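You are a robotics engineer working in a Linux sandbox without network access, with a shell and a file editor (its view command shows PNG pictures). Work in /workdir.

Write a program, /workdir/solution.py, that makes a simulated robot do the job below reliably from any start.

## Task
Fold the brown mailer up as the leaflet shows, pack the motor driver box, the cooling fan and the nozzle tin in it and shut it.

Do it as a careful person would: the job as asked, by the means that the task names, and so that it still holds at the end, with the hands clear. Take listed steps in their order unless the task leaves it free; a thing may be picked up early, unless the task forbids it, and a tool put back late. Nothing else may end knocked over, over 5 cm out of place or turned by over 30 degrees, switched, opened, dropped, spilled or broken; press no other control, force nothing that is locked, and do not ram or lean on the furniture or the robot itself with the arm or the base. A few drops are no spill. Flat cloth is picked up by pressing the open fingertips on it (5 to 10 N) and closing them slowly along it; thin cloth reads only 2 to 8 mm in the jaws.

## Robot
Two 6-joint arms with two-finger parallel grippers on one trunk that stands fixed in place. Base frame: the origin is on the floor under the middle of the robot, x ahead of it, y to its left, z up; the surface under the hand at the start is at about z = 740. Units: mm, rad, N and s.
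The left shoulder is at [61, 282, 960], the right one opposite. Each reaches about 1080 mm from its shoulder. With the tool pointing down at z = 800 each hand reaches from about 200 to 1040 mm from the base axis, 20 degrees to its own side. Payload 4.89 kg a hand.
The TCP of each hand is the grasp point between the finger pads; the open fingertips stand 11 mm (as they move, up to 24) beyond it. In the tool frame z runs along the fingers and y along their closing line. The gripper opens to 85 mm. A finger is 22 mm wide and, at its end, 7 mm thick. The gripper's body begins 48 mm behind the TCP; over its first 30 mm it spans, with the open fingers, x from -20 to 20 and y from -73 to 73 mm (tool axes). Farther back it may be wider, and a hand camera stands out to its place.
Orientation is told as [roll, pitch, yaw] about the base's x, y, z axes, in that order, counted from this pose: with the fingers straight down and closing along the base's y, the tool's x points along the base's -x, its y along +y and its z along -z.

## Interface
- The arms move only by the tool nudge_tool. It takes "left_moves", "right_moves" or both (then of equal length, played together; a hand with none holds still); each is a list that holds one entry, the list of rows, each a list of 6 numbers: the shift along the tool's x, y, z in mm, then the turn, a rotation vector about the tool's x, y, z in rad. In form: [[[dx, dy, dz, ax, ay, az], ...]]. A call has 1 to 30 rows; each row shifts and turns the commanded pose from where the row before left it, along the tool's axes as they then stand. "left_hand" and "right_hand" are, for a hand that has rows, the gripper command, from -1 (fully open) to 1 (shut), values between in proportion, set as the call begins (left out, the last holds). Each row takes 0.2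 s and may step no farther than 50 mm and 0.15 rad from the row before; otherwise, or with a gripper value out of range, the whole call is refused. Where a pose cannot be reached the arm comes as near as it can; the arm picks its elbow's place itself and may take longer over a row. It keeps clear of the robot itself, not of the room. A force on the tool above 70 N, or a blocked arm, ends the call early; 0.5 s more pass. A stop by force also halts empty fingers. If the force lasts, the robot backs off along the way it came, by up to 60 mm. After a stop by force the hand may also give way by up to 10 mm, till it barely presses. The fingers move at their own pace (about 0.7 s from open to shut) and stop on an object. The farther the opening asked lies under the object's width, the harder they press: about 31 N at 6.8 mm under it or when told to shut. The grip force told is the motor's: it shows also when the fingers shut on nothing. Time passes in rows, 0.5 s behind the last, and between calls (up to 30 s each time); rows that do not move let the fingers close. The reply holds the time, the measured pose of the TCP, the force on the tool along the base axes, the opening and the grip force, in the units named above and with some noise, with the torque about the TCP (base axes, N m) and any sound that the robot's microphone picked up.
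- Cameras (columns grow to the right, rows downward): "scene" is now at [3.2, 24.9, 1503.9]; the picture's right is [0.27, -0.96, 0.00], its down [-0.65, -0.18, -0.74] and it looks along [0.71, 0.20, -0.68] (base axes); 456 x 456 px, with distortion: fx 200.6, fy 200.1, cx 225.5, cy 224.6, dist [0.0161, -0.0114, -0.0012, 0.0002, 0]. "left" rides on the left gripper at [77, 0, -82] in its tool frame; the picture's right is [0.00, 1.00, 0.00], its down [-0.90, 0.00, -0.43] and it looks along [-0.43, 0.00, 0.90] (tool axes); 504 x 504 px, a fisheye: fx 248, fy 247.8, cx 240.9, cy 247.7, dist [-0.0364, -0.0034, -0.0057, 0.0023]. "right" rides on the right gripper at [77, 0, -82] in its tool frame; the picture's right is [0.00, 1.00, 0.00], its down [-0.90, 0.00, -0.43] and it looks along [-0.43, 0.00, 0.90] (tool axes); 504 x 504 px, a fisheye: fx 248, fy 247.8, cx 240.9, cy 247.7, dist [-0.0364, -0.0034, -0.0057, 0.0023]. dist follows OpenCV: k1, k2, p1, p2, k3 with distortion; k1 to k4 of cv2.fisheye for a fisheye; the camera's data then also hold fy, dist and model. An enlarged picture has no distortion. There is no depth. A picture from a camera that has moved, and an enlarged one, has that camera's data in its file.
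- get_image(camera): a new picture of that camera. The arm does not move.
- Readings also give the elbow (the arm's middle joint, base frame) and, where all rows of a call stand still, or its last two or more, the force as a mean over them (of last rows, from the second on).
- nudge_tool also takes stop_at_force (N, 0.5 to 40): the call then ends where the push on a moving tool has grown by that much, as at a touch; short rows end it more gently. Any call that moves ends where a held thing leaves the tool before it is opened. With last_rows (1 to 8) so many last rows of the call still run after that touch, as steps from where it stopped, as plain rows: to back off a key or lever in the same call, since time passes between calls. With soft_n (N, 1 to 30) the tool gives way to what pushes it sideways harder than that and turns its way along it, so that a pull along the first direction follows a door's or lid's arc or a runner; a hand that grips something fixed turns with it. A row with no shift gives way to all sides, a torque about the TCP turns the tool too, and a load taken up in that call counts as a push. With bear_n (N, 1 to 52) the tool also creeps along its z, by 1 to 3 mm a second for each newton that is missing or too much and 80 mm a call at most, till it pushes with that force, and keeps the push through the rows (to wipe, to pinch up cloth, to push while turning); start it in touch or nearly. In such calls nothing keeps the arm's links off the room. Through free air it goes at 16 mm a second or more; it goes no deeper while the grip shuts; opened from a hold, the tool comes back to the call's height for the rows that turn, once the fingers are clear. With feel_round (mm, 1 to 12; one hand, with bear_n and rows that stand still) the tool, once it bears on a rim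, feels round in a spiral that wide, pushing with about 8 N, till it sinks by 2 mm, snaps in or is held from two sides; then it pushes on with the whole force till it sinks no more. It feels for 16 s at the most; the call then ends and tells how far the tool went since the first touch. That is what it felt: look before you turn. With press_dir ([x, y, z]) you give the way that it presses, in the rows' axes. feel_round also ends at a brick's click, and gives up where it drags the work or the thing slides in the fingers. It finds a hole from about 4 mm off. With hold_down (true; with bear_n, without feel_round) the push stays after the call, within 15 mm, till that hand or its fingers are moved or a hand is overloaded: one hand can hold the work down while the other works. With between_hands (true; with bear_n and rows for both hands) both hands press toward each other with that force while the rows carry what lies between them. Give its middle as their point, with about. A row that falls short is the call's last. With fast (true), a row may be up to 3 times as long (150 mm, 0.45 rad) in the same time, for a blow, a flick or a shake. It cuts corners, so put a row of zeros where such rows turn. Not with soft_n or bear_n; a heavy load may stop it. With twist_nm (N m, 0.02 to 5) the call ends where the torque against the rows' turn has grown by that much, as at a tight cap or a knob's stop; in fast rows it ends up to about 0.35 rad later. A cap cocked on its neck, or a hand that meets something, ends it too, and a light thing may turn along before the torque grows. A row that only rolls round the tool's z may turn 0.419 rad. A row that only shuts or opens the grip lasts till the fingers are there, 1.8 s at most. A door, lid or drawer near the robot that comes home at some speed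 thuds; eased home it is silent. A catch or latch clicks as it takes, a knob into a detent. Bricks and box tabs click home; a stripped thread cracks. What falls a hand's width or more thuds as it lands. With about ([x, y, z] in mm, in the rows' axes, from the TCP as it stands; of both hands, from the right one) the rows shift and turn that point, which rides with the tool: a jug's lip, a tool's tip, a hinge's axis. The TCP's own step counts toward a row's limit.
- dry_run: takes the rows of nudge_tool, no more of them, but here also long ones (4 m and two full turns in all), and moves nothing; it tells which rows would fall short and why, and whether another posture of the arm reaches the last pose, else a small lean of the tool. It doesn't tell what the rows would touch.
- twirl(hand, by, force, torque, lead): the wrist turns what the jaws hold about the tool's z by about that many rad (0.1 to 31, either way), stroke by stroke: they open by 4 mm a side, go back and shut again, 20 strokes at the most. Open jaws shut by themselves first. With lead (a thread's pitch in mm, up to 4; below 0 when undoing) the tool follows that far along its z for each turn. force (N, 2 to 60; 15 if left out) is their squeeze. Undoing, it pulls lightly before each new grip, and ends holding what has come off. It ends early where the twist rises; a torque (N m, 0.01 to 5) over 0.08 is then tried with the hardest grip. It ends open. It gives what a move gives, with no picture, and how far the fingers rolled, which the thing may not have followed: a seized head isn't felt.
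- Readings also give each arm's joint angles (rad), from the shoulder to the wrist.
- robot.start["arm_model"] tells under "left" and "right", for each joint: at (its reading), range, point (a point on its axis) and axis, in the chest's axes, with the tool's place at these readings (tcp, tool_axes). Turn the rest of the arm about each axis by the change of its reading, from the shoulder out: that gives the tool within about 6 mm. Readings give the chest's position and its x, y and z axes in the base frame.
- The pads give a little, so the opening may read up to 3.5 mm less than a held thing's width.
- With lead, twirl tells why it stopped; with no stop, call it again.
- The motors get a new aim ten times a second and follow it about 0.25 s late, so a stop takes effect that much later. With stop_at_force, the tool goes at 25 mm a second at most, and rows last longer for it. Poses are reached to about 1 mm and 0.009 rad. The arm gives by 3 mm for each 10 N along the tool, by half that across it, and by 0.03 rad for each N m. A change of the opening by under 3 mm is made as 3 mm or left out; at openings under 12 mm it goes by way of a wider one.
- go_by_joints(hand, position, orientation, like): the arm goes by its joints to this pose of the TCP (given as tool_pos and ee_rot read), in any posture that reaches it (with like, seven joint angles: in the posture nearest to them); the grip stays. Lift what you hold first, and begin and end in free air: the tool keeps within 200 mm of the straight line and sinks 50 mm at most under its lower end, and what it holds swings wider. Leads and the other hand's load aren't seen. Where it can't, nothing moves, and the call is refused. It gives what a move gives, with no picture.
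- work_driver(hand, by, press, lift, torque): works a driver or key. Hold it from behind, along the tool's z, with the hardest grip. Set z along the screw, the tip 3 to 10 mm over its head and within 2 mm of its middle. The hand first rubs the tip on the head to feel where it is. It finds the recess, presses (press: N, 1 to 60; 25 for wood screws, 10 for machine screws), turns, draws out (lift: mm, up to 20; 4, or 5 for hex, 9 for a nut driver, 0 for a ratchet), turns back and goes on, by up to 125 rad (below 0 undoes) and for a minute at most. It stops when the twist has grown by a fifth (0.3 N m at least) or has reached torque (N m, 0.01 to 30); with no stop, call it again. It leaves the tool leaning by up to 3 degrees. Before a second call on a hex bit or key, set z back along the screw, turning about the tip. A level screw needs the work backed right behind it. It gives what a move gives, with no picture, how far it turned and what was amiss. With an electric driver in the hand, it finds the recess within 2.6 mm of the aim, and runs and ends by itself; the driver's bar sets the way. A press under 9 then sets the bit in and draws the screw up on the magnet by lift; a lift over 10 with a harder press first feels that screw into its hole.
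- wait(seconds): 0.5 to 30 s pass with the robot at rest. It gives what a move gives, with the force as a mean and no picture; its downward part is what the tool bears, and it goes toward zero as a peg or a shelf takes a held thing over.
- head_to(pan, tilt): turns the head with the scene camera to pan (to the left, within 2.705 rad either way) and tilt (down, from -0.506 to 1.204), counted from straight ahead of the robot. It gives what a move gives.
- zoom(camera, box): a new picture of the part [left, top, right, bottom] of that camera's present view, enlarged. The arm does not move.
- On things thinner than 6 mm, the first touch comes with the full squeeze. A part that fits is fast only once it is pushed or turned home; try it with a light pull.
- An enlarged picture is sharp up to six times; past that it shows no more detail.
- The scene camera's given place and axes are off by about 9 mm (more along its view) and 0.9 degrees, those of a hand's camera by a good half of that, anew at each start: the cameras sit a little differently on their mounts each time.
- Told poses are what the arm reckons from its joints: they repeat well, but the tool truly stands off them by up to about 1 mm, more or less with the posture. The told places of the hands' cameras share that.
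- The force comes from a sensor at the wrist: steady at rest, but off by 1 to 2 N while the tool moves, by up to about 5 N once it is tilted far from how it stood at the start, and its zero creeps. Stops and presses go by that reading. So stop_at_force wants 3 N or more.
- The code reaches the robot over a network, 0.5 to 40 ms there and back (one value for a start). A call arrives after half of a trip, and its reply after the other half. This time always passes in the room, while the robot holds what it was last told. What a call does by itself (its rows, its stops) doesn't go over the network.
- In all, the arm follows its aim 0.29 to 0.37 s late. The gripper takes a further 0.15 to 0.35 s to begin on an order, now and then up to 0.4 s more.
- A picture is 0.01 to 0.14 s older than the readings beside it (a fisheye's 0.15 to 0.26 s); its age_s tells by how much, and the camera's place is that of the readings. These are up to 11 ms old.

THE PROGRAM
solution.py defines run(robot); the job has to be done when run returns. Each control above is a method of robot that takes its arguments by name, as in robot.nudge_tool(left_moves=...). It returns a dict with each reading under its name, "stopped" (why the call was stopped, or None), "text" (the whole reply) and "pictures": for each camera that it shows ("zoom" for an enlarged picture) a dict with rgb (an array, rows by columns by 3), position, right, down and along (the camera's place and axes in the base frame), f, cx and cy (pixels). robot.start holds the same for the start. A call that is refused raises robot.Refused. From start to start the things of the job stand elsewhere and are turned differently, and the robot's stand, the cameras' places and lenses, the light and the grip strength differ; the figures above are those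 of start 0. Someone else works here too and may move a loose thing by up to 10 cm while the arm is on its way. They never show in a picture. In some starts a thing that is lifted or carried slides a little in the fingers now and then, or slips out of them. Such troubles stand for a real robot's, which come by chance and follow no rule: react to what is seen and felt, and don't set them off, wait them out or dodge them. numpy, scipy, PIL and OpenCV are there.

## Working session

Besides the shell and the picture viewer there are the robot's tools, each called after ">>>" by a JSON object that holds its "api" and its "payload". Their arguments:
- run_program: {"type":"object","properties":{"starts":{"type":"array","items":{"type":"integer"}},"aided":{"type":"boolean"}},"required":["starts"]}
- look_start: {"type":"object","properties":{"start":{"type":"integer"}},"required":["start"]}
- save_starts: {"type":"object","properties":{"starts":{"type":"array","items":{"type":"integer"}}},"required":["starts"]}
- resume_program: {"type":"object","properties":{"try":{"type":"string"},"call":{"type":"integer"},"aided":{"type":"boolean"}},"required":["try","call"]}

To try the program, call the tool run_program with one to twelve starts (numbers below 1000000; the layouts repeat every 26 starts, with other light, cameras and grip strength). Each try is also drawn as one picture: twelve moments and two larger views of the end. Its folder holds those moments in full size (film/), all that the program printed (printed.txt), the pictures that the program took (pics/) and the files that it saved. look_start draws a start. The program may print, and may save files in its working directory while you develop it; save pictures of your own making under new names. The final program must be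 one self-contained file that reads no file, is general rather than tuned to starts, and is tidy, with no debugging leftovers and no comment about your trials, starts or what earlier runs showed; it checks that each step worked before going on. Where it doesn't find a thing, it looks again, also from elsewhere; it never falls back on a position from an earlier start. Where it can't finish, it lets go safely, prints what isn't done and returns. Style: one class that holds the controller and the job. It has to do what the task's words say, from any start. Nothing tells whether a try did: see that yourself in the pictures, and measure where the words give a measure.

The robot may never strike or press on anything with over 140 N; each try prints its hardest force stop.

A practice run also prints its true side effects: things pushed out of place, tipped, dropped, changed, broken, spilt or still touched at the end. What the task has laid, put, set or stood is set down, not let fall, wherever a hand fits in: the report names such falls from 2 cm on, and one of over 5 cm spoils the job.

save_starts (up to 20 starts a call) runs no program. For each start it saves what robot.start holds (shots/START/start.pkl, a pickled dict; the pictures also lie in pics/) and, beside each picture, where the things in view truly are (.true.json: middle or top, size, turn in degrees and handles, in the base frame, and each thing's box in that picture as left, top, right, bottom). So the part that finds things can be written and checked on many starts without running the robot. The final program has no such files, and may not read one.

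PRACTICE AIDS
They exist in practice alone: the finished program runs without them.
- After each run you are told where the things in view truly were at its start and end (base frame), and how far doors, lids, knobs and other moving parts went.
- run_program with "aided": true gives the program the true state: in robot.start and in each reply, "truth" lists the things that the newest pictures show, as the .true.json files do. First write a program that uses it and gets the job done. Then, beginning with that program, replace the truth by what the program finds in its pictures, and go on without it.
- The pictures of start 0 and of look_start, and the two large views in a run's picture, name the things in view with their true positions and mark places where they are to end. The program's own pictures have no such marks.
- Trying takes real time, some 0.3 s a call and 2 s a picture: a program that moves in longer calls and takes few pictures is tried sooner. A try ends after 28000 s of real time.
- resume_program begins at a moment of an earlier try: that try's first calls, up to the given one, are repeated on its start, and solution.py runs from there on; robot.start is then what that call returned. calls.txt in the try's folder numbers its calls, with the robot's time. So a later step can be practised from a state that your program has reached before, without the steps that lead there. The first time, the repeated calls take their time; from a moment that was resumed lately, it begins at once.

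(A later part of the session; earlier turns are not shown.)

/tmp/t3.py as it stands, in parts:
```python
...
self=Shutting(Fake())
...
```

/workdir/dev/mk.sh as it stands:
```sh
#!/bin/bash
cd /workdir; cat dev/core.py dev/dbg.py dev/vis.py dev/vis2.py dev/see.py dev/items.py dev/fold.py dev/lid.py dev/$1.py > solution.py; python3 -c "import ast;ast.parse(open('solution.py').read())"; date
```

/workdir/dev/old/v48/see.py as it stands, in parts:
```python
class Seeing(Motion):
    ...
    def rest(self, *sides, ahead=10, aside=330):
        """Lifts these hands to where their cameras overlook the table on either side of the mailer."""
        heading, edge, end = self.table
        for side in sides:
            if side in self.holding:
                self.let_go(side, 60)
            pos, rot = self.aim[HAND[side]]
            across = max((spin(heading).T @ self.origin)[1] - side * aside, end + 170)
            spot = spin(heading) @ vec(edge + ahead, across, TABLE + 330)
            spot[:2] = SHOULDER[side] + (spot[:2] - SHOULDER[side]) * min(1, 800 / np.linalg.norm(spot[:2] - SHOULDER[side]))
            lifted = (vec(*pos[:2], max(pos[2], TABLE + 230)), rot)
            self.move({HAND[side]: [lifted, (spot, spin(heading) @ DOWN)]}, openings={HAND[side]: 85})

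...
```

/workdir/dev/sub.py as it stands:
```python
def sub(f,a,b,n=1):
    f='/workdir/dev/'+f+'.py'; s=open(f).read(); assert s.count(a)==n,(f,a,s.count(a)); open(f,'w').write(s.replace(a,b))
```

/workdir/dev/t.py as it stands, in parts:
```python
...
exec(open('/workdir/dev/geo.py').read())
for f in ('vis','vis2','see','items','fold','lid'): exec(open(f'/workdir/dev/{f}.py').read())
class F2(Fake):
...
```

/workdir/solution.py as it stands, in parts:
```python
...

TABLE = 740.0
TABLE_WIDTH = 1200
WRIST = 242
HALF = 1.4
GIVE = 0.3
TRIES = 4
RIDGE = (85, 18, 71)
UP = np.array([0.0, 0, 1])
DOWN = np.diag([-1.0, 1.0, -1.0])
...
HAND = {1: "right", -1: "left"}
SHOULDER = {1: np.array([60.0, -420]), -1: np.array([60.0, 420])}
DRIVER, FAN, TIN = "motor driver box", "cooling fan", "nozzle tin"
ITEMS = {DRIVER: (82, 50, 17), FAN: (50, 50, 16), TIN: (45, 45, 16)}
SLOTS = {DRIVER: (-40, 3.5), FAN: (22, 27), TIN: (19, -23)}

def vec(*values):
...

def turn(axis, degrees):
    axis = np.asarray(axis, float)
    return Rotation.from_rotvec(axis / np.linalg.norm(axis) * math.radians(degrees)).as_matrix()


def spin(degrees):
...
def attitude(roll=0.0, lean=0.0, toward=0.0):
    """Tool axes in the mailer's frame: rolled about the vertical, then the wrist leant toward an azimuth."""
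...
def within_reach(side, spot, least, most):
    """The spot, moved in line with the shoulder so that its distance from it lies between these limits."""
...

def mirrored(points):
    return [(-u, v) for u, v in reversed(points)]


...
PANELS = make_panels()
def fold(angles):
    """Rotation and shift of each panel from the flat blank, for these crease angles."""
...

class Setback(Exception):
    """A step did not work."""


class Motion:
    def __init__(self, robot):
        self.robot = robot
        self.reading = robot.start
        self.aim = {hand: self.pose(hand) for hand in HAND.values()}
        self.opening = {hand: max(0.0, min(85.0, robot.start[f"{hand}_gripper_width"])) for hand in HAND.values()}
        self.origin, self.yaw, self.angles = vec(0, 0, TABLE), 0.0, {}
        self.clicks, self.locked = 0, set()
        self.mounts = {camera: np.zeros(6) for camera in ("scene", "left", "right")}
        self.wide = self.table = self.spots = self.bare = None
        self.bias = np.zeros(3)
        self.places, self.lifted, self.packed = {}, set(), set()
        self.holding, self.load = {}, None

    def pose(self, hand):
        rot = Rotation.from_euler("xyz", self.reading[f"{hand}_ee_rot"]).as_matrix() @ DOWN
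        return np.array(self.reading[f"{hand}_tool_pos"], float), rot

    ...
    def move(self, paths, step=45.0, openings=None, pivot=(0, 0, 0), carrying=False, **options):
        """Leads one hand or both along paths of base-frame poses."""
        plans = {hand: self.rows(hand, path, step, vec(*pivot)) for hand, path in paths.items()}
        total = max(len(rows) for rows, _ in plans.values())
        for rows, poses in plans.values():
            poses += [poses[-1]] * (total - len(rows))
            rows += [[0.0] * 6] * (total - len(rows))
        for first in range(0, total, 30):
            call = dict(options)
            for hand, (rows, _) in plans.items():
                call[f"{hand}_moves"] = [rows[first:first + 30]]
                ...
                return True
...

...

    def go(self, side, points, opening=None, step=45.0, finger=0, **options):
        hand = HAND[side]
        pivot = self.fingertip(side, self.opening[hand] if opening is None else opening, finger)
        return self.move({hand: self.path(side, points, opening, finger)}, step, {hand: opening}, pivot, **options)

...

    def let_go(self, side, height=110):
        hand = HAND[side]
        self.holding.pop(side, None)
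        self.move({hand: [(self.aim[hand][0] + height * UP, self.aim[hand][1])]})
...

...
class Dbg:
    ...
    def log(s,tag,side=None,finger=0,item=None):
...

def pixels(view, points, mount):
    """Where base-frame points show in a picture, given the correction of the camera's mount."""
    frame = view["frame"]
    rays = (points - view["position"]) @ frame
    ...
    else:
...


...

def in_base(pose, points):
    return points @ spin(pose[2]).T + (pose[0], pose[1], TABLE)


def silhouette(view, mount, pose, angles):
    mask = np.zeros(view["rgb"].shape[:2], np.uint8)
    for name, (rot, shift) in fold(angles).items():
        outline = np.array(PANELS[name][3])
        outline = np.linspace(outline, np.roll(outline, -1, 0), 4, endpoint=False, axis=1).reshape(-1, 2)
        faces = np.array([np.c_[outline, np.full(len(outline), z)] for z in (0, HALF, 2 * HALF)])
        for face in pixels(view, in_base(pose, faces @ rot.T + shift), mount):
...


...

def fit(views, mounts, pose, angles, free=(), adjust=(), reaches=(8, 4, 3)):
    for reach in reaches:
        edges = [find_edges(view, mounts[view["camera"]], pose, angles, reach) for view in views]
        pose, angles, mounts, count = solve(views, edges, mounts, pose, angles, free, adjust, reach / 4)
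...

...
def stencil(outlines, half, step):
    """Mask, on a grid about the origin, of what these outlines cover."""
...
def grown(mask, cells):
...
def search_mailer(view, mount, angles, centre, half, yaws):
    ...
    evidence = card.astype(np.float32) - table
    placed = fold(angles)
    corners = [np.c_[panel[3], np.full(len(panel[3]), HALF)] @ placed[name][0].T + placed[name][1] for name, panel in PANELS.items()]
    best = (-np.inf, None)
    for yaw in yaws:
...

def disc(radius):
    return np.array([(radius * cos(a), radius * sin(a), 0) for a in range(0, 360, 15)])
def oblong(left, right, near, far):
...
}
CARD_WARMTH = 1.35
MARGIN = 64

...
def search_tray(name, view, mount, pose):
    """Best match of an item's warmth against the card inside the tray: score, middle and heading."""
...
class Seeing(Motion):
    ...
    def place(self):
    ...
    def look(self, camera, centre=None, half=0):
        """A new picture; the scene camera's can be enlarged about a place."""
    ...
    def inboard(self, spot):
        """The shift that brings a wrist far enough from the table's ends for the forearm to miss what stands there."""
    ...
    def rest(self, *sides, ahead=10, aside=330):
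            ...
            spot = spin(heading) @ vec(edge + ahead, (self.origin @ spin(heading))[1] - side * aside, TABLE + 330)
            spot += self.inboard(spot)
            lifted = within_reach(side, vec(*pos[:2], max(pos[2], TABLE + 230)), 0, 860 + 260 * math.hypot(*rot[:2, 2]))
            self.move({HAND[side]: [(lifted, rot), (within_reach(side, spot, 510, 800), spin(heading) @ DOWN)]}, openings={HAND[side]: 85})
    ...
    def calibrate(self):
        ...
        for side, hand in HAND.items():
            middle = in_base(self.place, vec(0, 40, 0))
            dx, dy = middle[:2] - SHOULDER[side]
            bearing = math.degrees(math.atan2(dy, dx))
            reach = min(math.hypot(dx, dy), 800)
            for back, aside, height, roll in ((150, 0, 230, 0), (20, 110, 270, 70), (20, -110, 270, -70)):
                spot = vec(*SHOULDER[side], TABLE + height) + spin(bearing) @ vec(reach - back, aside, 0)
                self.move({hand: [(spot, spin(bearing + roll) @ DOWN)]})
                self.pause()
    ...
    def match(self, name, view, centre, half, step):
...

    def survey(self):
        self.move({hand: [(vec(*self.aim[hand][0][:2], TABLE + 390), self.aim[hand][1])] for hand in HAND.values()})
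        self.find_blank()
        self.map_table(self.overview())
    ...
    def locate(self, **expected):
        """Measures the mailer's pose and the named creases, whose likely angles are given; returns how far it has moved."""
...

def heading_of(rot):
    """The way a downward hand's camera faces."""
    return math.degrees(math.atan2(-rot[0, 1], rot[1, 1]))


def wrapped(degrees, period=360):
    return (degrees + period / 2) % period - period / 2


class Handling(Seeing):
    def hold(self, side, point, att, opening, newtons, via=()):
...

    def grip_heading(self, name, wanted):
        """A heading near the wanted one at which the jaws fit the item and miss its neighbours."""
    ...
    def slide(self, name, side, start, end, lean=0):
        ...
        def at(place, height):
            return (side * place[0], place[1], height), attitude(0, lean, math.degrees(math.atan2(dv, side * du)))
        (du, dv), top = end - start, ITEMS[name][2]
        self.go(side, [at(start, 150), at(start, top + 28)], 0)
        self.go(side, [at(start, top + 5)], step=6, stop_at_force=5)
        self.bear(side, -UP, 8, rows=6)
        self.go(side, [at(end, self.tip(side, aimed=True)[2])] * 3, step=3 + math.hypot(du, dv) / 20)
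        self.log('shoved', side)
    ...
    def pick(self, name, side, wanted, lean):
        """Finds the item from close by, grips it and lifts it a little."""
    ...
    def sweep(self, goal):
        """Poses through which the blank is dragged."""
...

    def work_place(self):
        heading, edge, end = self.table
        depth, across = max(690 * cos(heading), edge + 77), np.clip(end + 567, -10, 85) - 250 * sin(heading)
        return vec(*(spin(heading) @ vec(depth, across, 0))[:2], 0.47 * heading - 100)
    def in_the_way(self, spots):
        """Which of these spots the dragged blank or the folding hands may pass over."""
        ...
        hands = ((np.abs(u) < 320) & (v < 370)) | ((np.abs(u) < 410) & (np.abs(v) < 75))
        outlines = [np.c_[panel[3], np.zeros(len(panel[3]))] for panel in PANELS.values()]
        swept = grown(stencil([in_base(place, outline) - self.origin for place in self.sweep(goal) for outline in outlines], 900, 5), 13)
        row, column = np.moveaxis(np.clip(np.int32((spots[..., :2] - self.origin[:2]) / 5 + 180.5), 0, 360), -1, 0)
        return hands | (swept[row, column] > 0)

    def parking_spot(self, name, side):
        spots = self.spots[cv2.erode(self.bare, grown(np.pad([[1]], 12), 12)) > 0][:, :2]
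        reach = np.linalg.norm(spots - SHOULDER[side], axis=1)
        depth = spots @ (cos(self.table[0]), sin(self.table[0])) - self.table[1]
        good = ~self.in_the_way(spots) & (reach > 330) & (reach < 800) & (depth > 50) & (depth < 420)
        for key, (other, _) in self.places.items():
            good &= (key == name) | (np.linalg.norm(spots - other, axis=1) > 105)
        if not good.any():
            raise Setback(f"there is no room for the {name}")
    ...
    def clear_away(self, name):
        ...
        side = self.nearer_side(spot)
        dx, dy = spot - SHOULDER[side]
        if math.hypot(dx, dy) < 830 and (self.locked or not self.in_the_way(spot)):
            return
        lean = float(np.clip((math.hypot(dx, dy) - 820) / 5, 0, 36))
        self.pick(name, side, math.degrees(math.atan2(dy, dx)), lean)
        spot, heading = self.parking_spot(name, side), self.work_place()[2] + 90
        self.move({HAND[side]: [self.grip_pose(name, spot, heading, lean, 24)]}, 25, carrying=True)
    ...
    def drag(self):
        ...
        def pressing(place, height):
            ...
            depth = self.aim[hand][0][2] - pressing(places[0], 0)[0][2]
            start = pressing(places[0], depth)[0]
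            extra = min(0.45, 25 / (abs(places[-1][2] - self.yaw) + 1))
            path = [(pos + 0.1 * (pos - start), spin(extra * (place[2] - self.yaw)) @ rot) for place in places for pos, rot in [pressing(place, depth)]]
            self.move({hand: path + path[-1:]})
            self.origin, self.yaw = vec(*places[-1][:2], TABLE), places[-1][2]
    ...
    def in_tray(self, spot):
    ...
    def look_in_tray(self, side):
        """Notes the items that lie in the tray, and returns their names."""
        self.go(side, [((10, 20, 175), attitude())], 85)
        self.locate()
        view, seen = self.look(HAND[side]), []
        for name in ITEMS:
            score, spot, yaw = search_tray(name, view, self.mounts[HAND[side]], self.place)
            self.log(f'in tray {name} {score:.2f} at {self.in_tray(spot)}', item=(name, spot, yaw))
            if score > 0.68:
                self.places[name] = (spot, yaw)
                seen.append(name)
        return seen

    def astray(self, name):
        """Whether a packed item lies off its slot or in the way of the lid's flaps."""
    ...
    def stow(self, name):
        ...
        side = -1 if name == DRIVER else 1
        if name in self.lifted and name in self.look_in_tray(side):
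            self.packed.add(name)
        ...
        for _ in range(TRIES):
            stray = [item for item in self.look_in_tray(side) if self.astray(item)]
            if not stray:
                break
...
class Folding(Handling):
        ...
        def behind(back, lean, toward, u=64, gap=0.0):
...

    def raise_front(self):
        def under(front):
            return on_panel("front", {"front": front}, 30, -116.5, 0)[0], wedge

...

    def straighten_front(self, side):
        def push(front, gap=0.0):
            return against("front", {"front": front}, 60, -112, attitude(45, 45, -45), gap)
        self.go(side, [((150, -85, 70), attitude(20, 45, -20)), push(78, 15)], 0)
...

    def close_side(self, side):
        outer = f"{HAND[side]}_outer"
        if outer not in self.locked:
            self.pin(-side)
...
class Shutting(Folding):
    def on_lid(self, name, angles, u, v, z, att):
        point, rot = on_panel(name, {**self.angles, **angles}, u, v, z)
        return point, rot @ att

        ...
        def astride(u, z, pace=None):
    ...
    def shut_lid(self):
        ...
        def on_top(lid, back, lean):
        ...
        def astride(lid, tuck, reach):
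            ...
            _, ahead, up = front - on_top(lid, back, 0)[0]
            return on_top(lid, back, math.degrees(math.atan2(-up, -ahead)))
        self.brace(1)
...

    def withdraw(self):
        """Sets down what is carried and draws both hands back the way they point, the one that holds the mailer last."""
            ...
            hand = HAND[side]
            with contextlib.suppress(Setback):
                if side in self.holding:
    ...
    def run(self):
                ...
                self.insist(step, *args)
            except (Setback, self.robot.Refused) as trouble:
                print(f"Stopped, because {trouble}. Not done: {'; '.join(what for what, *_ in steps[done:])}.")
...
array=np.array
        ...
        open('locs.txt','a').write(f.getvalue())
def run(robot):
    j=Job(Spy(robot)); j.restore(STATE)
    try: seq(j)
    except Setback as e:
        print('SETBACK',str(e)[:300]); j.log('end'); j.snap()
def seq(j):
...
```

```bash
cd /workdir; mkdir -p dev/old/v55; cp dev/*.py dev/old/v55/; python3 - <<'EOF'
exec(open('/workdir/dev/sub.py').read())
sub('items','''

def heading_of(rot):
    """The way a downward hand's camera faces."""
    return math.degrees(math.atan2(-rot[0, 1], rot[1, 1]))


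def wrapped(degrees, period=360):
    return (degrees + period / 2) % period - period / 2
''','')
sub('core','''def turn(axis, degrees):''','''def bearing(way):
    return math.degrees(math.atan2(way[1], way[0]))


def wrapped(degrees, period=360):
    return (degrees + period / 2) % period - period / 2


def turn(axis, degrees):''')
sub('see','''            middle = in_base(self.place, vec(0, 40, 0))
            dx, dy = middle[:2] - SHOULDER[side]
            bearing = math.degrees(math.atan2(dy, dx))
            reach = min(math.hypot(dx, dy), 800)
''','''            way = in_base(self.place, vec(0, 40, 0))[:2] - SHOULDER[side]
            reach = min(np.linalg.norm(way), 800)
''')
sub('see','spin(bearing) @','spin(bearing(way)) @')
sub('see','spin(bearing + roll)','spin(bearing(way) + roll)')
sub('items','''            return (side * place[0], place[1], height), attitude(0, lean, math.degrees(math.atan2(dv, side * du)))
        (du, dv), top = end - start, ITEMS[name][2]
''','''            return (side * place[0], place[1], height), attitude(0, lean, bearing(way * (side, 1)))
        way, top = end - start, ITEMS[name][2]
''')
sub('items','step=3 + math.hypot(du, dv) / 20','step=3 + np.linalg.norm(way) / 20')
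sub('items','''        dx, dy = spot - SHOULDER[side]
        if math.hypot(dx, dy) < 830 and (self.locked or not self.in_the_way(spot)):
            return
        lean = float(np.clip((math.hypot(dx, dy) - 820) / 5, 0, 36))
        self.pick(name, side, math.degrees(math.atan2(dy, dx)), lean)
''','''        reach = np.linalg.norm(spot - SHOULDER[side])
        if reach < 830 and (self.locked or not self.in_the_way(spot)):
            return
        lean = float(np.clip((reach - 820) / 5, 0, 36))
        self.pick(name, side, bearing(spot - SHOULDER[side]), lean)
''')
sub('items','''            dx, dy = middle[:2] - SHOULDER[side]
            flip = 0 if abs(wrapped(middle[2] - math.degrees(math.atan2(dy, dx)))) < 90 else 180
''','''            flip = 0 if abs(wrapped(middle[2] - bearing(middle[:2] - SHOULDER[side]))) < 90 else 180
''')
sub('lid','on_top(lid, back, math.degrees(math.atan2(-up, -ahead)))','on_top(lid, back, bearing((-ahead, -up)))')
sub('items','''        """Notes the items that lie in the tray, and returns their names."""
        self.go(side, [((10, 20, 175), attitude())], 85)
        self.locate()
        view, seen = self.look(HAND[side]), []
        for name in ITEMS:
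            score, spot, yaw = search_tray(name, view, self.mounts[HAND[side]], self.place)
            self.log(f'in tray {name} {score:.2f} at {self.in_tray(spot)}', item=(name, spot, yaw))
            if score > 0.68:
                self.places[name] = (spot, yaw)
                seen.append(name)
        return seen
''','''        """Notes where the items lie in the tray, and returns how well each of them matches there."""
        self.go(side, [((10, 20, 175), attitude())], 85)
        self.locate()
        view, scores = self.look(HAND[side]), {}
        for name in filter(self.lifted.__contains__, ITEMS):
            scores[name], spot, yaw = search_tray(name, view, self.mounts[HAND[side]], self.place)
            self.log(f'in tray {name} {scores[name]:.2f} at {self.in_tray(spot)}', item=(name, spot, yaw))
            if scores[name] > SURE[name]:
                self.places[name] = (spot, yaw)
        return scores
'''.replace('filter(self.lifted.__contains__, ITEMS)','sorted(self.lifted)'))
sub('items','if name in self.lifted and name in self.look_in_tray(side):','if name in self.lifted and self.look_in_tray(side)[name] > SURE[name]:')
sub('items','''            stray = [item for item in self.look_in_tray(side) if self.astray(item)]
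''','''            scores = self.look_in_tray(side)
            if scores[name] < 0.4:
                self.packed.discard(name)
                raise Setback(f"the {name} is not in the tray")
            stray = [item for item in ITEMS if scores.get(item, 0) > SURE[item] and self.astray(item)]
''')
sub('vis2','CARD_WARMTH = 1.35\n','SURE = {DRIVER: 0.6, FAN: 0.68, TIN: 0.72}\nCARD_WARMTH = 1.35\n')
sub('lid','with contextlib.suppress(Setback):','with contextlib.suppress(Setback, self.robot.Refused):',2)
sub('lid','except (Setback, self.robot.Refused) as trouble:','except Exception as trouble:')
EOF
cat > dev/final.py <<'EOF'
"""dev sources -> tidy single-class solution.py"""
import re,ast,sys
R=lambda f:open(f'/workdir/dev/{f}.py').read()
core=R('core'); a=core.index('class Setback'); b=core.index('class Motion')
def body(s):
    s=s[s.index('class '):]; return s[s.index('\n')+1:].rstrip('\n')+'\n'
parts=[('Moving the hands',body(core[b:])),('Seeing',body(R('see'))),('Holding the mailer and handling the items',body(R('items'))),('Folding the tray',body(R('fold'))),('Shutting the lid',body(R('lid')))]
cls='class MailerJob:\n    """The controller and the job."""\n'
for title,s in parts: cls+=f'\n    # ---- {title}\n\n'+s
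cls=cls.replace('    def withdraw(self):','    # ---- The job\n\n    def withdraw(self):')
out=open('/workdir/dev/head.txt').read()+core[:a].rstrip('\n')+'\n'+R('vis').rstrip('\n')+'\n'+R('vis2').rstrip('\n')+'\n\n\n'+cls+'\n\ndef run(robot):\n    MailerJob(robot).run()\n'
out=''.join(l for l in out.splitlines(True) if not re.match(r'\s*(self\.(log|snap|report)\(|steps = self\.pick_steps)',l))
out=out.replace('Setback','RuntimeError')
assert not re.search(r'self\.(log|snap|report|pick_steps)\b|truth',out)
T=ast.parse(out)
names=[n.name for n in ast.walk(T) if isinstance(n,ast.FunctionDef)]+[t.id for n in T.body if isinstance(n,ast.Assign) for t in n.targets]
print('unused',[n for n in names if len(re.findall(r'\b'+n+r'\b',out))<2 and n!='__init__'])
print('long',[k+1 for k,l in enumerate(out.split('\n')) if len(l)>130], len(out.split('\n')),'lines')
open(sys.argv[1] if len(sys.argv)>1 else '/workdir/solution.py','w').write(out)
EOF
cat > dev/head.txt <<'EOF'
"""Folds a roll-end mailer from its flat blank, packs three items in it and shuts it.

Places on the mailer are given in its own frame: u runs to the right along the front wall, v toward the lid and z up from
the table. A side is 1 for right and -1 for left; paths are written for the right hand and mirrored for the left one.
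Lengths are in mm, angles in degrees and forces in N. Creases spring back, so each is bent well past where it is to stay.
"""
EOF
python3 dev/final.py /tmp/final.py; awk 'length>130{print FILENAME":"FNR": "$0}' dev/{core,vis,vis2,see,items,fold,lid}.py | grep -v "self.log" | cut -c1-200
```

```text
dev/vis2.py:34:     corners = [np.c_[panel[3], np.full(len(panel[3]), HALF)] @ placed[name][0].T + placed[name][1] for name, panel in PANELS.items()]
dev/vis2.py:85:     DRIVER: (360, [(oblong(-41, 41, -25, 25), (-0.5, -0.7)), (oblong(-38, 38, -22, 4), (0.6, 0.6)), (oblong(-35, 35, 11, 18), (0.2, 0))]),
dev/see.py:44:             self.move({HAND[side]: [(lifted, rot), (within_reach(side, spot, 510, 800), spin(heading) @ DOWN)]}, openings={HAND[side]: 85})
dev/see.py:99:         return [self.look("left"), self.look("right")] + [self.look("scene", self.origin + (80, aside, 0), 380) for aside in (-300, 300)]
dev/see.py:110:             found = [hit for hit in found if hit[0] > 0.5 and all(np.linalg.norm(hit[1] - other) > 35 for other, _ in self.places.values())]
dev/see.py:146:         return sum(float((view["evidence"] * silhouette(view, self.mounts[view["camera"]], self.place, angles)).sum()) for view in views)
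dev/items.py:48:             gaps = [np.linalg.norm(finger - other) for key, (other, _) in self.places.items() if key != name for finger in fingers]
dev/items.py:81:             self.move({hand: [(vec(pos[0], pos[1], level), rot), (vec(*above[0][:2], level), above[1]), above]}, openings={hand: 76})
dev/items.py:156:         swept = grown(stencil([in_base(place, outline) - self.origin for place in self.sweep(goal) for outline in outlines], 900, 5), 13)
dev/items.py:214:             path = [(pos + 0.1 * (pos - start), spin(extra * (place[2] - self.yaw)) @ rot) for place in places for pos, rot in [pressing(place, depth)]]
dev/fold.py:83:         sweep = [behind(80, 62, 38), behind(95, 58, 42, 60), behind(110, 52, 48, 52), behind(125, 46, 55, 44), behind(138, 40, 62, 38)]
dev/fold.py:143:         curl = [(242, 28, 35), (235, 10, 43), (219, 10, 49), (207, 33, 53), (196, 60, 56), (178, 80, 60), (155, 98, 60), (130, 110, 60),
dev/lid.py:11:             return self.on_lid("tuck", {"lid": lid, "tuck": tuck}, 42 + 0.77 * away, 262 + 0.64 * away, HALF, attitude(40, 90, 40))
dev/lid.py:34:             return self.on_lid("right_wing", {"right_wing": wing}, 110 + 0.57 * away, 188 + 0.82 * away, HALF, attitude(55, 90, 55))
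dev/lid.py:52:         self.go(side, [astride(155, 45), astride(135, 27), astride(105, 27, 15), astride(80, 27, 8), astride(44, 27, 12)], finger=-1)
dev/lid.py:144:         steps += [("slide the blank within reach", self.drag), ("raise the back wall", self.raise_back), ("raise the front wall", self.raise_front)]Traceback (most recent call last):
  File "/workdir/dev/final.py", line 16, in <module>
    names=[n.name for n in ast.walk(T) if isinstance(n,ast.FunctionDef)]+[t.id for n in T.body if isinstance(n,ast.Assign) for t in n.targets]
                                                                          ^^^^
AttributeError: 'Tuple' object has no attribute 'id'
```

```bash
cd /workdir; sed -i 's/for t in n.targets\]/for t in n.targets if isinstance(t,ast.Name)]/' dev/final.py; python3 - <<'EOF'
exec(open('/workdir/dev/sub.py').read())
sub('vis2','''    placed = fold(angles)
    corners = [np.c_[panel[3], np.full(len(panel[3]), HALF)] @ placed[name][0].T + placed[name][1] for name, panel in PANELS.items()]
''','''    corners = [lifted_to(PANELS[name][3], HALF) @ rot.T + shift for name, (rot, shift) in fold(angles).items()]
''')
sub('vis','''def in_base(pose, points):
''','''def lifted_to(outline, height):
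    return np.c_[outline, np.full(len(outline), height)]


def in_base(pose, points):
    """Base-frame places of points in the frame of a mailer at this pose (x, y, yaw)."""
''')
sub('vis','np.array([np.c_[outline, np.full(len(outline), z)] for z in','np.array([lifted_to(outline, z) for z in')
sub('vis','''def silhouette(view, mount, pose, angles):
''','''def silhouette(view, mount, pose, angles):
    """Mask of the pixels that the mailer covers."""
''')
sub('vis','''reaches=(8, 4, 3)):
''','''reaches=(8, 4, 3)):
    """Seeks the outline and fits to it, ever more narrowly: pose, angles, mounts and the count of points that agree."""
''')
sub('vis2','''    DRIVER: (360, [(oblong(-41, 41, -25, 25), (-0.5, -0.7)), (oblong(-38, 38, -22, 4), (0.6, 0.6)), (oblong(-35, 35, 11, 18), (0.2, 0))]),
''','''    DRIVER: (360, [(oblong(-41, 41, -25, 25), (-0.5, -0.7)), (oblong(-38, 38, -22, 4), (0.6, 0.6)),
                   (oblong(-35, 35, 11, 18), (0.2, 0))]),
''')
sub('vis2','SURE = {','# How well an item has to match to count as lying in the tray.\nSURE = {')
sub('see','''            spot += self.inboard(spot)
''','''            spot = within_reach(side, spot + self.inboard(spot), 510, 800)
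''')
sub('see','(within_reach(side, spot, 510, 800), spin(heading) @ DOWN)','(spot, spin(heading) @ DOWN)')
sub('see','''        return [self.look("left"), self.look("right")] + [self.look("scene", self.origin + (80, aside, 0), 380) for aside in (-300, 300)]
''','''        views = [self.look("left"), self.look("right")]
        return views + [self.look("scene", self.origin + (80, aside, 0), 380) for aside in (-300, 300)]
''')
sub('see','''            found = [hit for hit in found if hit[0] > 0.5 and all(np.linalg.norm(hit[1] - other) > 35 for other, _ in self.places.values())]
''','''            taken = [spot for spot, _ in self.places.values()]
            found = [hit for hit in found if hit[0] > 0.5 and all(np.linalg.norm(hit[1] - spot) > 35 for spot in taken)]
''')
sub('see','''        return sum(float((view["evidence"] * silhouette(view, self.mounts[view["camera"]], self.place, angles)).sum()) for view in views)
''','''        masks = [silhouette(view, self.mounts[view["camera"]], self.place, angles) for view in views]
        return sum(float((view["evidence"] * mask).sum()) for view, mask in zip(views, masks))
''')
sub('see','''    def survey(self):
''','''    def survey(self):
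        """Finds the blank, the table's edges and the items."""
''')
sub('items','''            gaps = [np.linalg.norm(finger - other) for key, (other, _) in self.places.items() if key != name for finger in fingers]
''','''            gaps = [np.linalg.norm(finger - other) for other in self.neighbours(name) for finger in fingers]
''')
sub('items','''    def grip_heading(self''','''    def neighbours(self, name):
        return [spot for other, (spot, _) in self.places.items() if other != name]

    def grip_heading(self''')
sub('items','''        for key, (other, _) in self.places.items():
            good &= (key == name) | (np.linalg.norm(spots - other, axis=1) > 105)
''','''        for other in self.neighbours(name):
            good &= np.linalg.norm(spots - other, axis=1) > 105
''')
sub('items','''            self.move({hand: [(vec(pos[0], pos[1], level), rot), (vec(*above[0][:2], level), above[1]), above]}, openings={hand: 76})
''','''            way = [(vec(*pos[:2], level), rot), (vec(*above[0][:2], level), above[1]), above]
            self.move({hand: way}, openings={hand: 76})
''')
sub('items','''        outlines = [np.c_[panel[3], np.zeros(len(panel[3]))] for panel in PANELS.values()]
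        swept = grown(stencil([in_base(place, outline) - self.origin for place in self.sweep(goal) for outline in outlines], 900, 5), 13)
''','''        outlines = [in_base(place, lifted_to(panel[3], 0)) for place in self.sweep(goal) for panel in PANELS.values()]
        swept = grown(stencil([outline - self.origin for outline in outlines], 900, 5), 13)
''')
sub('items','''            start = pressing(places[0], depth)[0]
            extra = min(0.45, 25 / (abs(places[-1][2] - self.yaw) + 1))
            path = [(pos + 0.1 * (pos - start), spin(extra * (place[2] - self.yaw)) @ rot) for place in places for pos, rot in [pressing(place, depth)]]
''','''            # The fingertips slip on the card, so they go and turn farther than the blank is to.
            extra = min(0.45, 25 / (abs(places[-1][2] - self.yaw) + 1))
            poses = [pressing(place, depth) for place in places]
            path = [(pos + 0.1 * (pos - poses[0][0]), spin(extra * (place[2] - self.yaw)) @ rot)
                    for place, (pos, rot) in zip(places, poses)]
''')
sub('items','''    def work_place(self):
''','''    def work_place(self):
        """The mailer's pose on this table at which both arms have room for every fold."""
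''')
sub('items','''    def parking_spot(self, name, side):
''','''    def parking_spot(self, name, side):
        """The nearest bare place within this hand's reach at which an item is out of the way."""
''')
sub('fold','''        sweep = [behind(80, 62, 38), behind(95, 58, 42, 60), behind(110, 52, 48, 52), behind(125, 46, 55, 44), behind(138, 40, 62, 38)]
''','''        sweep = [behind(80, 62, 38), behind(95, 58, 42, 60), behind(110, 52, 48, 52), behind(125, 46, 55, 44),
                 behind(138, 40, 62, 38)]
''')
sub('fold','''(178, 80, 60), (155, 98, 60), (130, 110, 60),
                (105,''','''(178, 80, 60), (155, 98, 60),
                (130, 110, 60), (105,''')
sub('fold','''    def raise_front(self):
''','''    def raise_front(self):
        """Wedges a finger under the front wall, raises it and presses it far over."""
''')
sub('fold','''    def straighten_front(self, side):
''','''    def straighten_front(self, side):
        """Pushes the front wall upright again, which sags when its first ear is folded."""
''')
sub('fold','''    def close_side(self, side):
''','''    def close_side(self, side):
        """Rolls one side over the ears and locks its tabs in the floor."""
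''')
sub('lid','''            return self.on_lid("tuck", {"lid": lid, "tuck": tuck}, 42 + 0.77 * away, 262 + 0.64 * away, HALF, attitude(40, 90, 40))
''','''            u, v = 42 + 0.77 * away, 262 + 0.64 * away
            return self.on_lid("tuck", {"lid": lid, "tuck": tuck}, u, v, HALF, attitude(40, 90, 40))
''')
sub('lid','''            return self.on_lid("right_wing", {"right_wing": wing}, 110 + 0.57 * away, 188 + 0.82 * away, HALF, attitude(55, 90, 55))
''','''            u, v = 110 + 0.57 * away, 188 + 0.82 * away
            return self.on_lid("right_wing", {"right_wing": wing}, u, v, HALF, attitude(55, 90, 55))
''')
sub('lid','''        self.go(side, [astride(155, 45), astride(135, 27), astride(105, 27, 15), astride(80, 27, 8), astride(44, 27, 12)], finger=-1)
''','''        over = [astride(155, 45), astride(135, 27), astride(105, 27, 15), astride(80, 27, 8), astride(44, 27, 12)]
        self.go(side, over, finger=-1)
''')
sub('lid','''        steps += [("slide the blank within reach", self.drag), ("raise the back wall", self.raise_back), ("raise the front wall", self.raise_front)]
''','''        steps += [("slide the blank within reach", self.drag)]
        steps += [("raise the back wall", self.raise_back), ("raise the front wall", self.raise_front)]
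''')
sub('lid','''    def on_lid(self, name, angles, u, v, z, att):
''','''    def on_lid(self, name, angles, u, v, z, att):
        """Place and attitude that ride on the lid or one of its flaps, with these creases changed."""
''')
sub('core','''TABLE = 740.0
TABLE_WIDTH = 1200
WRIST = 242
HALF = 1.4
GIVE = 0.3
TRIES = 4
RIDGE = (85, 18, 71)
''','''TABLE = 740.0  # height of its top
TABLE_WIDTH = 1200
WRIST = 242  # from the TCP back to the wrist's joints
HALF = 1.4  # half the card's thickness
GIVE = 0.3  # how far the arm gives for each newton
TRIES = 4
RIDGE = (85, 18, 71)  # a place on the top of a rolled side
''')
sub('core','''SLOTS = {DRIVER: (-40, 3.5), FAN: (22, 27), TIN: (19, -23)}''','''SLOTS = {DRIVER: (-40, 3.5), FAN: (22, 27), TIN: (19, -23)}  # where each lies on the tray's floor''')
sub('core','''    def go(self, side, points, opening=None, step=45.0, finger=0, **options):
''','''    def go(self, side, points, opening=None, step=45.0, finger=0, **options):
        """Leads the fingertips through places and attitudes in the mailer's frame."""
''')
sub('core','''        """Leads one hand or both along paths of base-frame poses."""''','''        """Leads one hand or both along paths of base-frame poses; true if it ended at a touch that was asked for."""''')
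sub('core','''    def let_go(self, side, height=110):
''','''    def let_go(self, side, height=110):
        """Lifts a hand straight off what it presses on."""
''')
sub('core','''def mirrored(points):
    return [(-u, v) for u, v in reversed(points)]''','''# ---- The blank


def mirrored(points):
    return [(-u, v) for u, v in reversed(points)]''')
sub('vis','''

def pixels(view''','''

# ---- Pictures of the mailer and the table


def pixels(view''')
sub('vis2','''def disc(radius):''','''# ---- Pictures of the items


def disc(radius):''')
EOF
python3 dev/final.py; python3 -m pyflakes solution.py 2>&1 | head; python3 dev/t.py "sim(700,20,-100)" | cut -c1-250; python3 dev/t.py "$(cat dev/ev.py)" 'runs/053_start47'
```

```text
unused []
long [] 1436 lines
python3.13: No module named pyflakes
(700, 20, -100) [('l86:back ear', 35), ('l161:tuck 113', 39), ('r14:pinched', 39), ('r28:held', 40), ('r23:pressed', 43), ('l87:back ear', 45)] 2 ['call 86 left bad0 jump0.33 low123 sinw2 ', 'call 128 right bad0 jump0.21 low93 sinw2']
   plant [('143:held', (-8, 100, 1017)), ('146:held', (-14, 103, 1015)), ('62:curled', (-60, 111, 947)), ('21:pressed', (-8, 113, 1069)), ('141:wing 140', (-20, 115, 1009)), ('63:curl rest', (-57, 116, 930)), ('28:held', (4, 115, 1087)), ('64:rolled'
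   wall [('95:curled', (69, 1)), ('96:curl rest', (74, 1)), ('160:tuck 113', (76, 1)), ('161:tuck 113', (79, 1)), ('97:rolled', (83, 1)), ('83:front ear', (85, 1)), ('158:wing 140', (86, 1)), ('119:held', (90, 1)), ('85:back ear', (98, 1))]
35 rms [0.37, 0.54, 0.31] max [0.7 1.4 0.8] count [156.  197.1 278. ]
[]
```

```bash
cd /workdir; cat > dev/undef.py <<'EOF'
import symtable,builtins,re,ast
s=open('/workdir/solution.py').read(); g={}; exec(s,g)
def walk(t):
    for y in t.get_symbols():
        if y.is_global() and y.is_referenced() and y.get_name() not in g and not hasattr(builtins,y.get_name()): print('undefined',y.get_name(),t.get_name())
        if t.get_type()=='function' and y.is_local() and not y.is_referenced() and y.get_name()!='_' and not any(y.get_name() in c.get_identifiers() for c in t.get_children()): print('unused local',y.get_name(),t.get_name())
    for c in t.get_children(): walk(c)
walk(symtable.symtable(s,'s','exec'))
A=set(re.findall(r'self\.(\w+)',s)); init=s[s.index('def __init__'):s.index('def pose')]
print('attrs',[a for a in A if not hasattr(g['MailerJob'],a) and 'self.'+a not in init])
EOF
python3 dev/undef.py; cp solution.py dev/old/final1.py
```

```text
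unused local .0 genexpr
unused local .0 genexpr
unused local .0 genexpr
unused local values rises
unused local bounds rises
unused local radius disc
unused local eye stamp
unused local rim stamp
unused local step move
unused local done move
unused local .0 genexpr
unused local .0 genexpr
unused local taken find_items
unused local .0 genexpr
unused local .0 genexpr
unused local self agreement
unused local angles agreement
unused local .0 genexpr
unused local angle locate
unused local .0 genexpr
unused local .0 genexpr
unused local name neighbours
unused local fingers cost
unused local .0 genexpr
unused local depth drag
unused local extra drag
unused local .0 genexpr
unused local length peel
unused local start peel
unused local under raise_front
unused local astride shut_lid
unused local .0 genexpr
attrs []
```

>>> {"api": "run_program", "payload": {"starts": [260,261,262,263,264,265,266,267,268,269,270,271]}}

```text
start 260: the program ran to its end; ended at 761 s after 549 calls; force stops 0; side effects: none; picture: runs/056_start260/film.png
truly, at the start (base frame, mm): brown mailer middle [716.0, 123.0, 741.0], turned -93.0 degrees; motor driver box middle [703.0, 449.0, 748.0], turned 118.0 degrees; brown mailer inside top [720.0, 123.0, 743.0], turned -93.0 degrees; cooling fan middle [962.0, -162.0, 748.0], turned 163.0 degrees; nozzle tin middle [701.0, -158.0, 748.0], turned -175.0 degrees; brown mailer left front ear middle [632.0, 238.0, 741.0], turned to -0.0 degrees (shut 90.0, open 0.0); brown mailer left wall top middle [724.0, 284.0, 741.0], turned to 0.0 degrees (shut 90.0, open 0.0); brown mailer left inner wall middle [726.0, 321.0, 741.0], turned to 0.0 degrees (shut 90.0, open 0.0); brown mailer left outer wall middle [722.0, 246.0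, 741.0], turned to -0.0 degrees (shut 90.0, open 0.0); brown mailer right front ear middle [620.0, 18.0, 741.0], turned to -0.0 degrees (shut 90.0, open 0.0); brown mailer right inner wall middle [705.0, -75.0, 741.0], turned to 0.0 degrees (shut 90.0, open 0.0); brown mailer front wall middle [625.0, 128.0, 741.0], turned to 0.0 degrees (shut 90.0, open 0.0); brown mailer right wall top middle [707.0, -38.0, 741.0], turned to 0.0 degrees (shut 90.0, open 0.0); brown mailer right outer wall middle [709.0, 0.0, 741.0], turned to -0.0 degrees (shut 90.0, open 0.0); brown mailer left back ear middle [811.0, 228.0, 741.0], turned to 0.0 degrees (shut 90.0, open 0.0); brown mailer right back ear middle [799.0, 8.0, 741.0], turned to 0.0 degrees (shut 90.0, open 0.0)
truly, at the end (base frame, mm): brown mailer middle [694.0, 90.0, 741.0], turned -97.0 degrees; brown mailer right wall top middle [685.0, 5.0, 810.0], turned to 93.5 degrees (shut 90.0, open 0.0); brown mailer left wall top middle [704.0, 175.0, 810.0], turned to 92.9 degrees (shut 90.0, open 0.0); brown mailer right front ear middle [653.0, 9.0, 775.0], turned to 89.5 degrees (shut 90.0, open 0.0); brown mailer right outer wall middle [684.0, 2.0, 776.0], turned to 89.6 degrees (shut 90.0, open 0.0); brown mailer left outer wall middle [704.0, 178.0, 776.0], turned to 89.6 degrees (shut 90.0, open 0.0); brown mailer right lid wing middle [688.0, 15.0, 783.0], turned to 93.9 degrees (shut 90.0, open 0.0); brown mailer right inner wall middle [685.0, 9.0, 776.0], turned to 85.9 degrees (shut 90.0, open 0.0); brown mailer left lid wing middle [705.0, 164.0, 783.0], turned to 93.9 degrees (shut 90.0, open 0.0); brown mailer left inner wall middle [704.0, 171.0, 776.0], turned to 86.5 degrees (shut 90.0, open 0.0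); brown mailer lid middle [695.0, 90.0, 808.0], turned to 91.5 degrees (shut 90.0, open 0.0); brown mailer front wall middle [638.0, 96.0, 776.0], turned to 89.3 degrees (shut 90.0, open 0.0); brown mailer tuck flap middle [641.0, 96.0, 775.0], turned to 88.1 degrees (shut 90.0, open 0.0)
truly, parts that move: brown mailer left front ear turns from 90 (shut) to 0 (open) degrees: -0 at the start, -78.8 to 172 on the way, 89.5 at the end; brown mailer left wall top turns from 90 (shut) to 0 (open) degrees: 0 at the start, -1.2 to 94.3 on the way, 92.9 at the end; brown mailer left inner wall turns from 90 (shut) to 0 (open) degrees: 0 at the start, -0.1 to 133.4 on the way, 86.5 at the end; brown mailer left outer wall turns from 90 (shut) to 0 (open) degrees: -0 at the start, -0 to 90.4 on the way, 89.6 at the end; brown mailer right front ear turns from 90 (shut) to 0 (open) degrees: -0 at the start, -78.8 to 172 on the way, 89.5 at the end; brown mailer right inner wall turns from 90 (shut) to 0 (open) degrees: 0 at the start, 0 to 132.8 on the way, 85.9 at the end; brown mailer front wall turns from 90 (shut) to 0 (open) degrees: 0 at the start, 0 to 161.8 on the way, 89.3 at the end; brown mailer right wall top turns from 90 (shut) to 0 (open) degrees: 0 at the start, -1.2 to 95.1 on the way, 93.5 at the end
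Trying again, because stopped in row 7 (right hand): the held thing left the tool; the commanded pose is now the measured one.
The mailer is folded, packed and shut.

start 261: the program ran to its end; ended at 856 s after 627 calls; force stops 0; side effects: none; picture: runs/056_start261/film.png
truly, at the start (base frame, mm): brown mailer middle [769.0, 45.0, 741.0], turned -61.0 degrees; motor driver box middle [794.0, 341.0, 748.0], turned 162.0 degrees; brown mailer inside top [772.0, 47.0, 743.0], turned -61.0 degrees; cooling fan middle [801.0, -265.0, 748.0], turned 129.0 degrees; nozzle tin middle [719.0, -225.0, 748.0], turned -152.0 degrees; brown mailer left front ear middle [637.0, 97.0, 741.0], turned to -0.0 degrees (shut 90.0, open 0.0); brown mailer left inner wall middle [672.0, 218.0, 741.0], turned to 0.0 degrees (shut 90.0, open 0.0); brown mailer left wall top middle [690.0, 185.0, 741.0], turned to 0.0 degrees (shut 90.0, open 0.0); brown mailer left outer wall middle [709.0, 152.0, 741.0], turned to -0.0 degrees (shut 90.0, open 0.0); brown mailer right front ear middle [744.0, -95.0, 741.0], turned to -0.0 degrees (shut 90.0, open 0.0); brown mailer front wall middle [689.0, 1.0, 741.0], turned to 0.0 degrees (shut 90.0, open 0.0); brown mailer left back ear middle [793.0, 185.0, 741.0], turned to 0.0 degrees (shut 90.0, open 0.0); brown mailer right inner wall middle [865.0, -128.0, 741.0], turned to 0.0 degrees (shut 90.0, open 0.0); brown mailer right outer wall middle [829.0, -63.0, 741.0], turned to -0.0 degrees (shut 90.0, open 0.0); brown mailer back wall middle [848.0, 89.0, 741.0], turned to -0.0 degrees (shut 90.0, open 0.0); brown mailer left lid wing middle [876.0, 222.0, 741.0], turned to 0.0 degrees (shut 90.0, open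 0.0)
truly, at the end (base frame, mm): brown mailer middle [711.0, -7.0, 741.0], turned -99.0 degrees; brown mailer right wall top middle [697.0, -91.0, 810.0], turned to 93.3 degrees (shut 90.0, open 0.0); brown mailer left wall top middle [724.0, 78.0, 810.0], turned to 92.8 degrees (shut 90.0, open 0.0); brown mailer right outer wall middle [697.0, -94.0, 776.0], turned to 89.6 degrees (shut 90.0, open 0.0); brown mailer left outer wall middle [724.0, 81.0, 776.0], turned to 89.6 degrees (shut 90.0, open 0.0); brown mailer right front ear middle [666.0, -86.0, 775.0], turned to 89.5 degrees (shut 90.0, open 0.0); brown mailer right lid wing middle [701.0, -81.0, 783.0], turned to 94.1 degrees (shut 90.0, open 0.0); brown mailer right inner wall middle [698.0, -87.0, 776.0], turned to 86.1 degrees (shut 90.0, open 0.0); brown mailer left lid wing middle [724.0, 67.0, 783.0], turned to 94.2 degrees (shut 90.0, open 0.0); brown mailer left inner wall middle [723.0, 74.0, 776.0], turned to 86.6 degrees (shut 90.0, open 0.0); brown mailer lid middle [711.0, -7.0, 808.0], turned to 91.5 degrees (shut 90.0, open 0.0); brown mailer front wall middle [654.0, 2.0, 776.0], turned to 89.3 degrees (shut 90.0, open 0.0); brown mailer tuck flap middle [657.0, 2.0, 775.0], turned to 88.1 degrees (shut 90.0, open 0.0)
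truly, parts that move: brown mailer left front ear turns from 90 (shut) to 0 (open) degrees: -0 at the start, -78.8 to 172 on the way, 89.5 at the end; brown mailer left inner wall turns from 90 (shut) to 0 (open) degrees: 0 at the start, -0.1 to 135.5 on the way, 86.6 at the end; brown mailer left wall top turns from 90 (shut) to 0 (open) degrees: 0 at the start, -1.3 to 94.4 on the way, 92.8 at the end; brown mailer left outer wall turns from 90 (shut) to 0 (open) degrees: -0 at the start, -0 to 90.5 on the way, 89.6 at the end; brown mailer right front ear turns from 90 (shut) to 0 (open) degrees: -0 at the start, -78.8 to 170.1 on the way, 89.5 at the end; brown mailer front wall turns from 90 (shut) to 0 (open) degrees: 0 at the start, 0 to 161.8 on the way, 89.3 at the end; brown mailer left back ear turns from 90 (shut) to 0 (open) degrees: 0 at the start, -77.5 to 171.7 on the way, 89.5 at the end; brown mailer right inner wall turns from 90 (shut) to 0 (open) degrees: 0 at the start, -0.1 to 134.1 on the way, 86.1 at the end
Trying again, because stopped in row 6 (right hand): the held thing left the tool; the commanded pose is now the measured one.
The mailer is folded, packed and shut.

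start 262: the program ran to its end; ended at 906 s after 665 calls; force stops 0; side effects: none; picture: runs/056_start262/film.png
truly, at the start (base frame, mm): brown mailer middle [812.0, -27.0, 741.0], turned 9.0 degrees; motor driver box middle [702.0, 326.0, 748.0], turned 101.0 degrees; brown mailer inside top [811.0, -23.0, 743.0], turned 9.0 degrees; cooling fan middle [738.0, -316.0, 748.0], turned -34.0 degrees; nozzle tin middle [649.0, -181.0, 748.0], turned -92.0 degrees; brown mailer left lid wing middle [682.0, 135.0, 741.0], turned to 0.0 degrees (shut 90.0, open 0.0); brown mailer tuck flap middle [770.0, 236.0, 741.0], turned to -0.0 degrees (shut 90.0, open 0.0); brown mailer left back ear middle [689.0, 44.0, 741.0], turned to 0.0 degrees (shut 90.0, open 0.0); brown mailer lid middle [783.0, 151.0, 741.0], turned to -0.0 degrees (shut 90.0, open 0.0); brown mailer left inner wall middle [616.0, -58.0, 741.0], turned to 0.0 degrees (shut 90.0, open 0.0); brown mailer left wall top middle [653.0, -52.0, 741.0], turned to 0.0 degrees (shut 90.0, open 0.0); brown mailer left front ear middle [717.0, -133.0, 741.0], turned to -0.0 degrees (shut 90.0, open 0.0); brown mailer back wall middle [797.0, 63.0, 741.0], turned to -0.0 degrees (shut 90.0, open 0.0); brown mailer left outer wall middle [690.0, -46.0, 741.0], turned to -0.0 degrees (shut 90.0, open 0.0); brown mailer right lid wing middle [885.0, 167.0, 741.0], turned to 0.0 degrees (shut 90.0, open 0.0); brown mailer right back ear middle [906.0, 79.0, 741.0], turned to 0.0 degrees (shut 90.0, open 0.0)
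truly, at the end (base frame, mm): brown mailer middle [697.0, 6.0, 741.0], turned -98.0 degrees; brown mailer right wall top middle [685.0, -78.0, 810.0], turned to 93.8 degrees (shut 90.0, open 0.0); brown mailer left wall top middle [708.0, 90.0, 810.0], turned to 92.6 degrees (shut 90.0, open 0.0); brown mailer right front ear middle [654.0, -74.0, 775.0], turned to 89.5 degrees (shut 90.0, open 0.0); brown mailer right outer wall middle [685.0, -82.0, 776.0], turned to 89.6 degrees (shut 90.0, open 0.0); brown mailer right lid wing middle [688.0, -69.0, 783.0], turned to 93.9 degrees (shut 90.0, open 0.0); brown mailer right inner wall middle [686.0, -75.0, 776.0], turned to 85.6 degrees (shut 90.0, open 0.0); brown mailer left outer wall middle [709.0, 94.0, 776.0], turned to 89.6 degrees (shut 90.0, open 0.0); brown mailer left lid wing middle [709.0, 80.0, 783.0], turned to 93.8 degrees (shut 90.0, open 0.0); brown mailer left inner wall middle [708.0, 87.0, 776.0], turned to 86.8 degrees (shut 90.0, open 0.0); brown mailer lid middle [697.0, 6.0, 808.0], turned to 91.5 degrees (shut 90.0, open 0.0); brown mailer front wall middle [640.0, 14.0, 776.0], turned to 89.4 degrees (shut 90.0, open 0.0); brown mailer tuck flap middle [643.0, 13.0, 775.0], turned to 88.1 degrees (shut 90.0, open 0.0)
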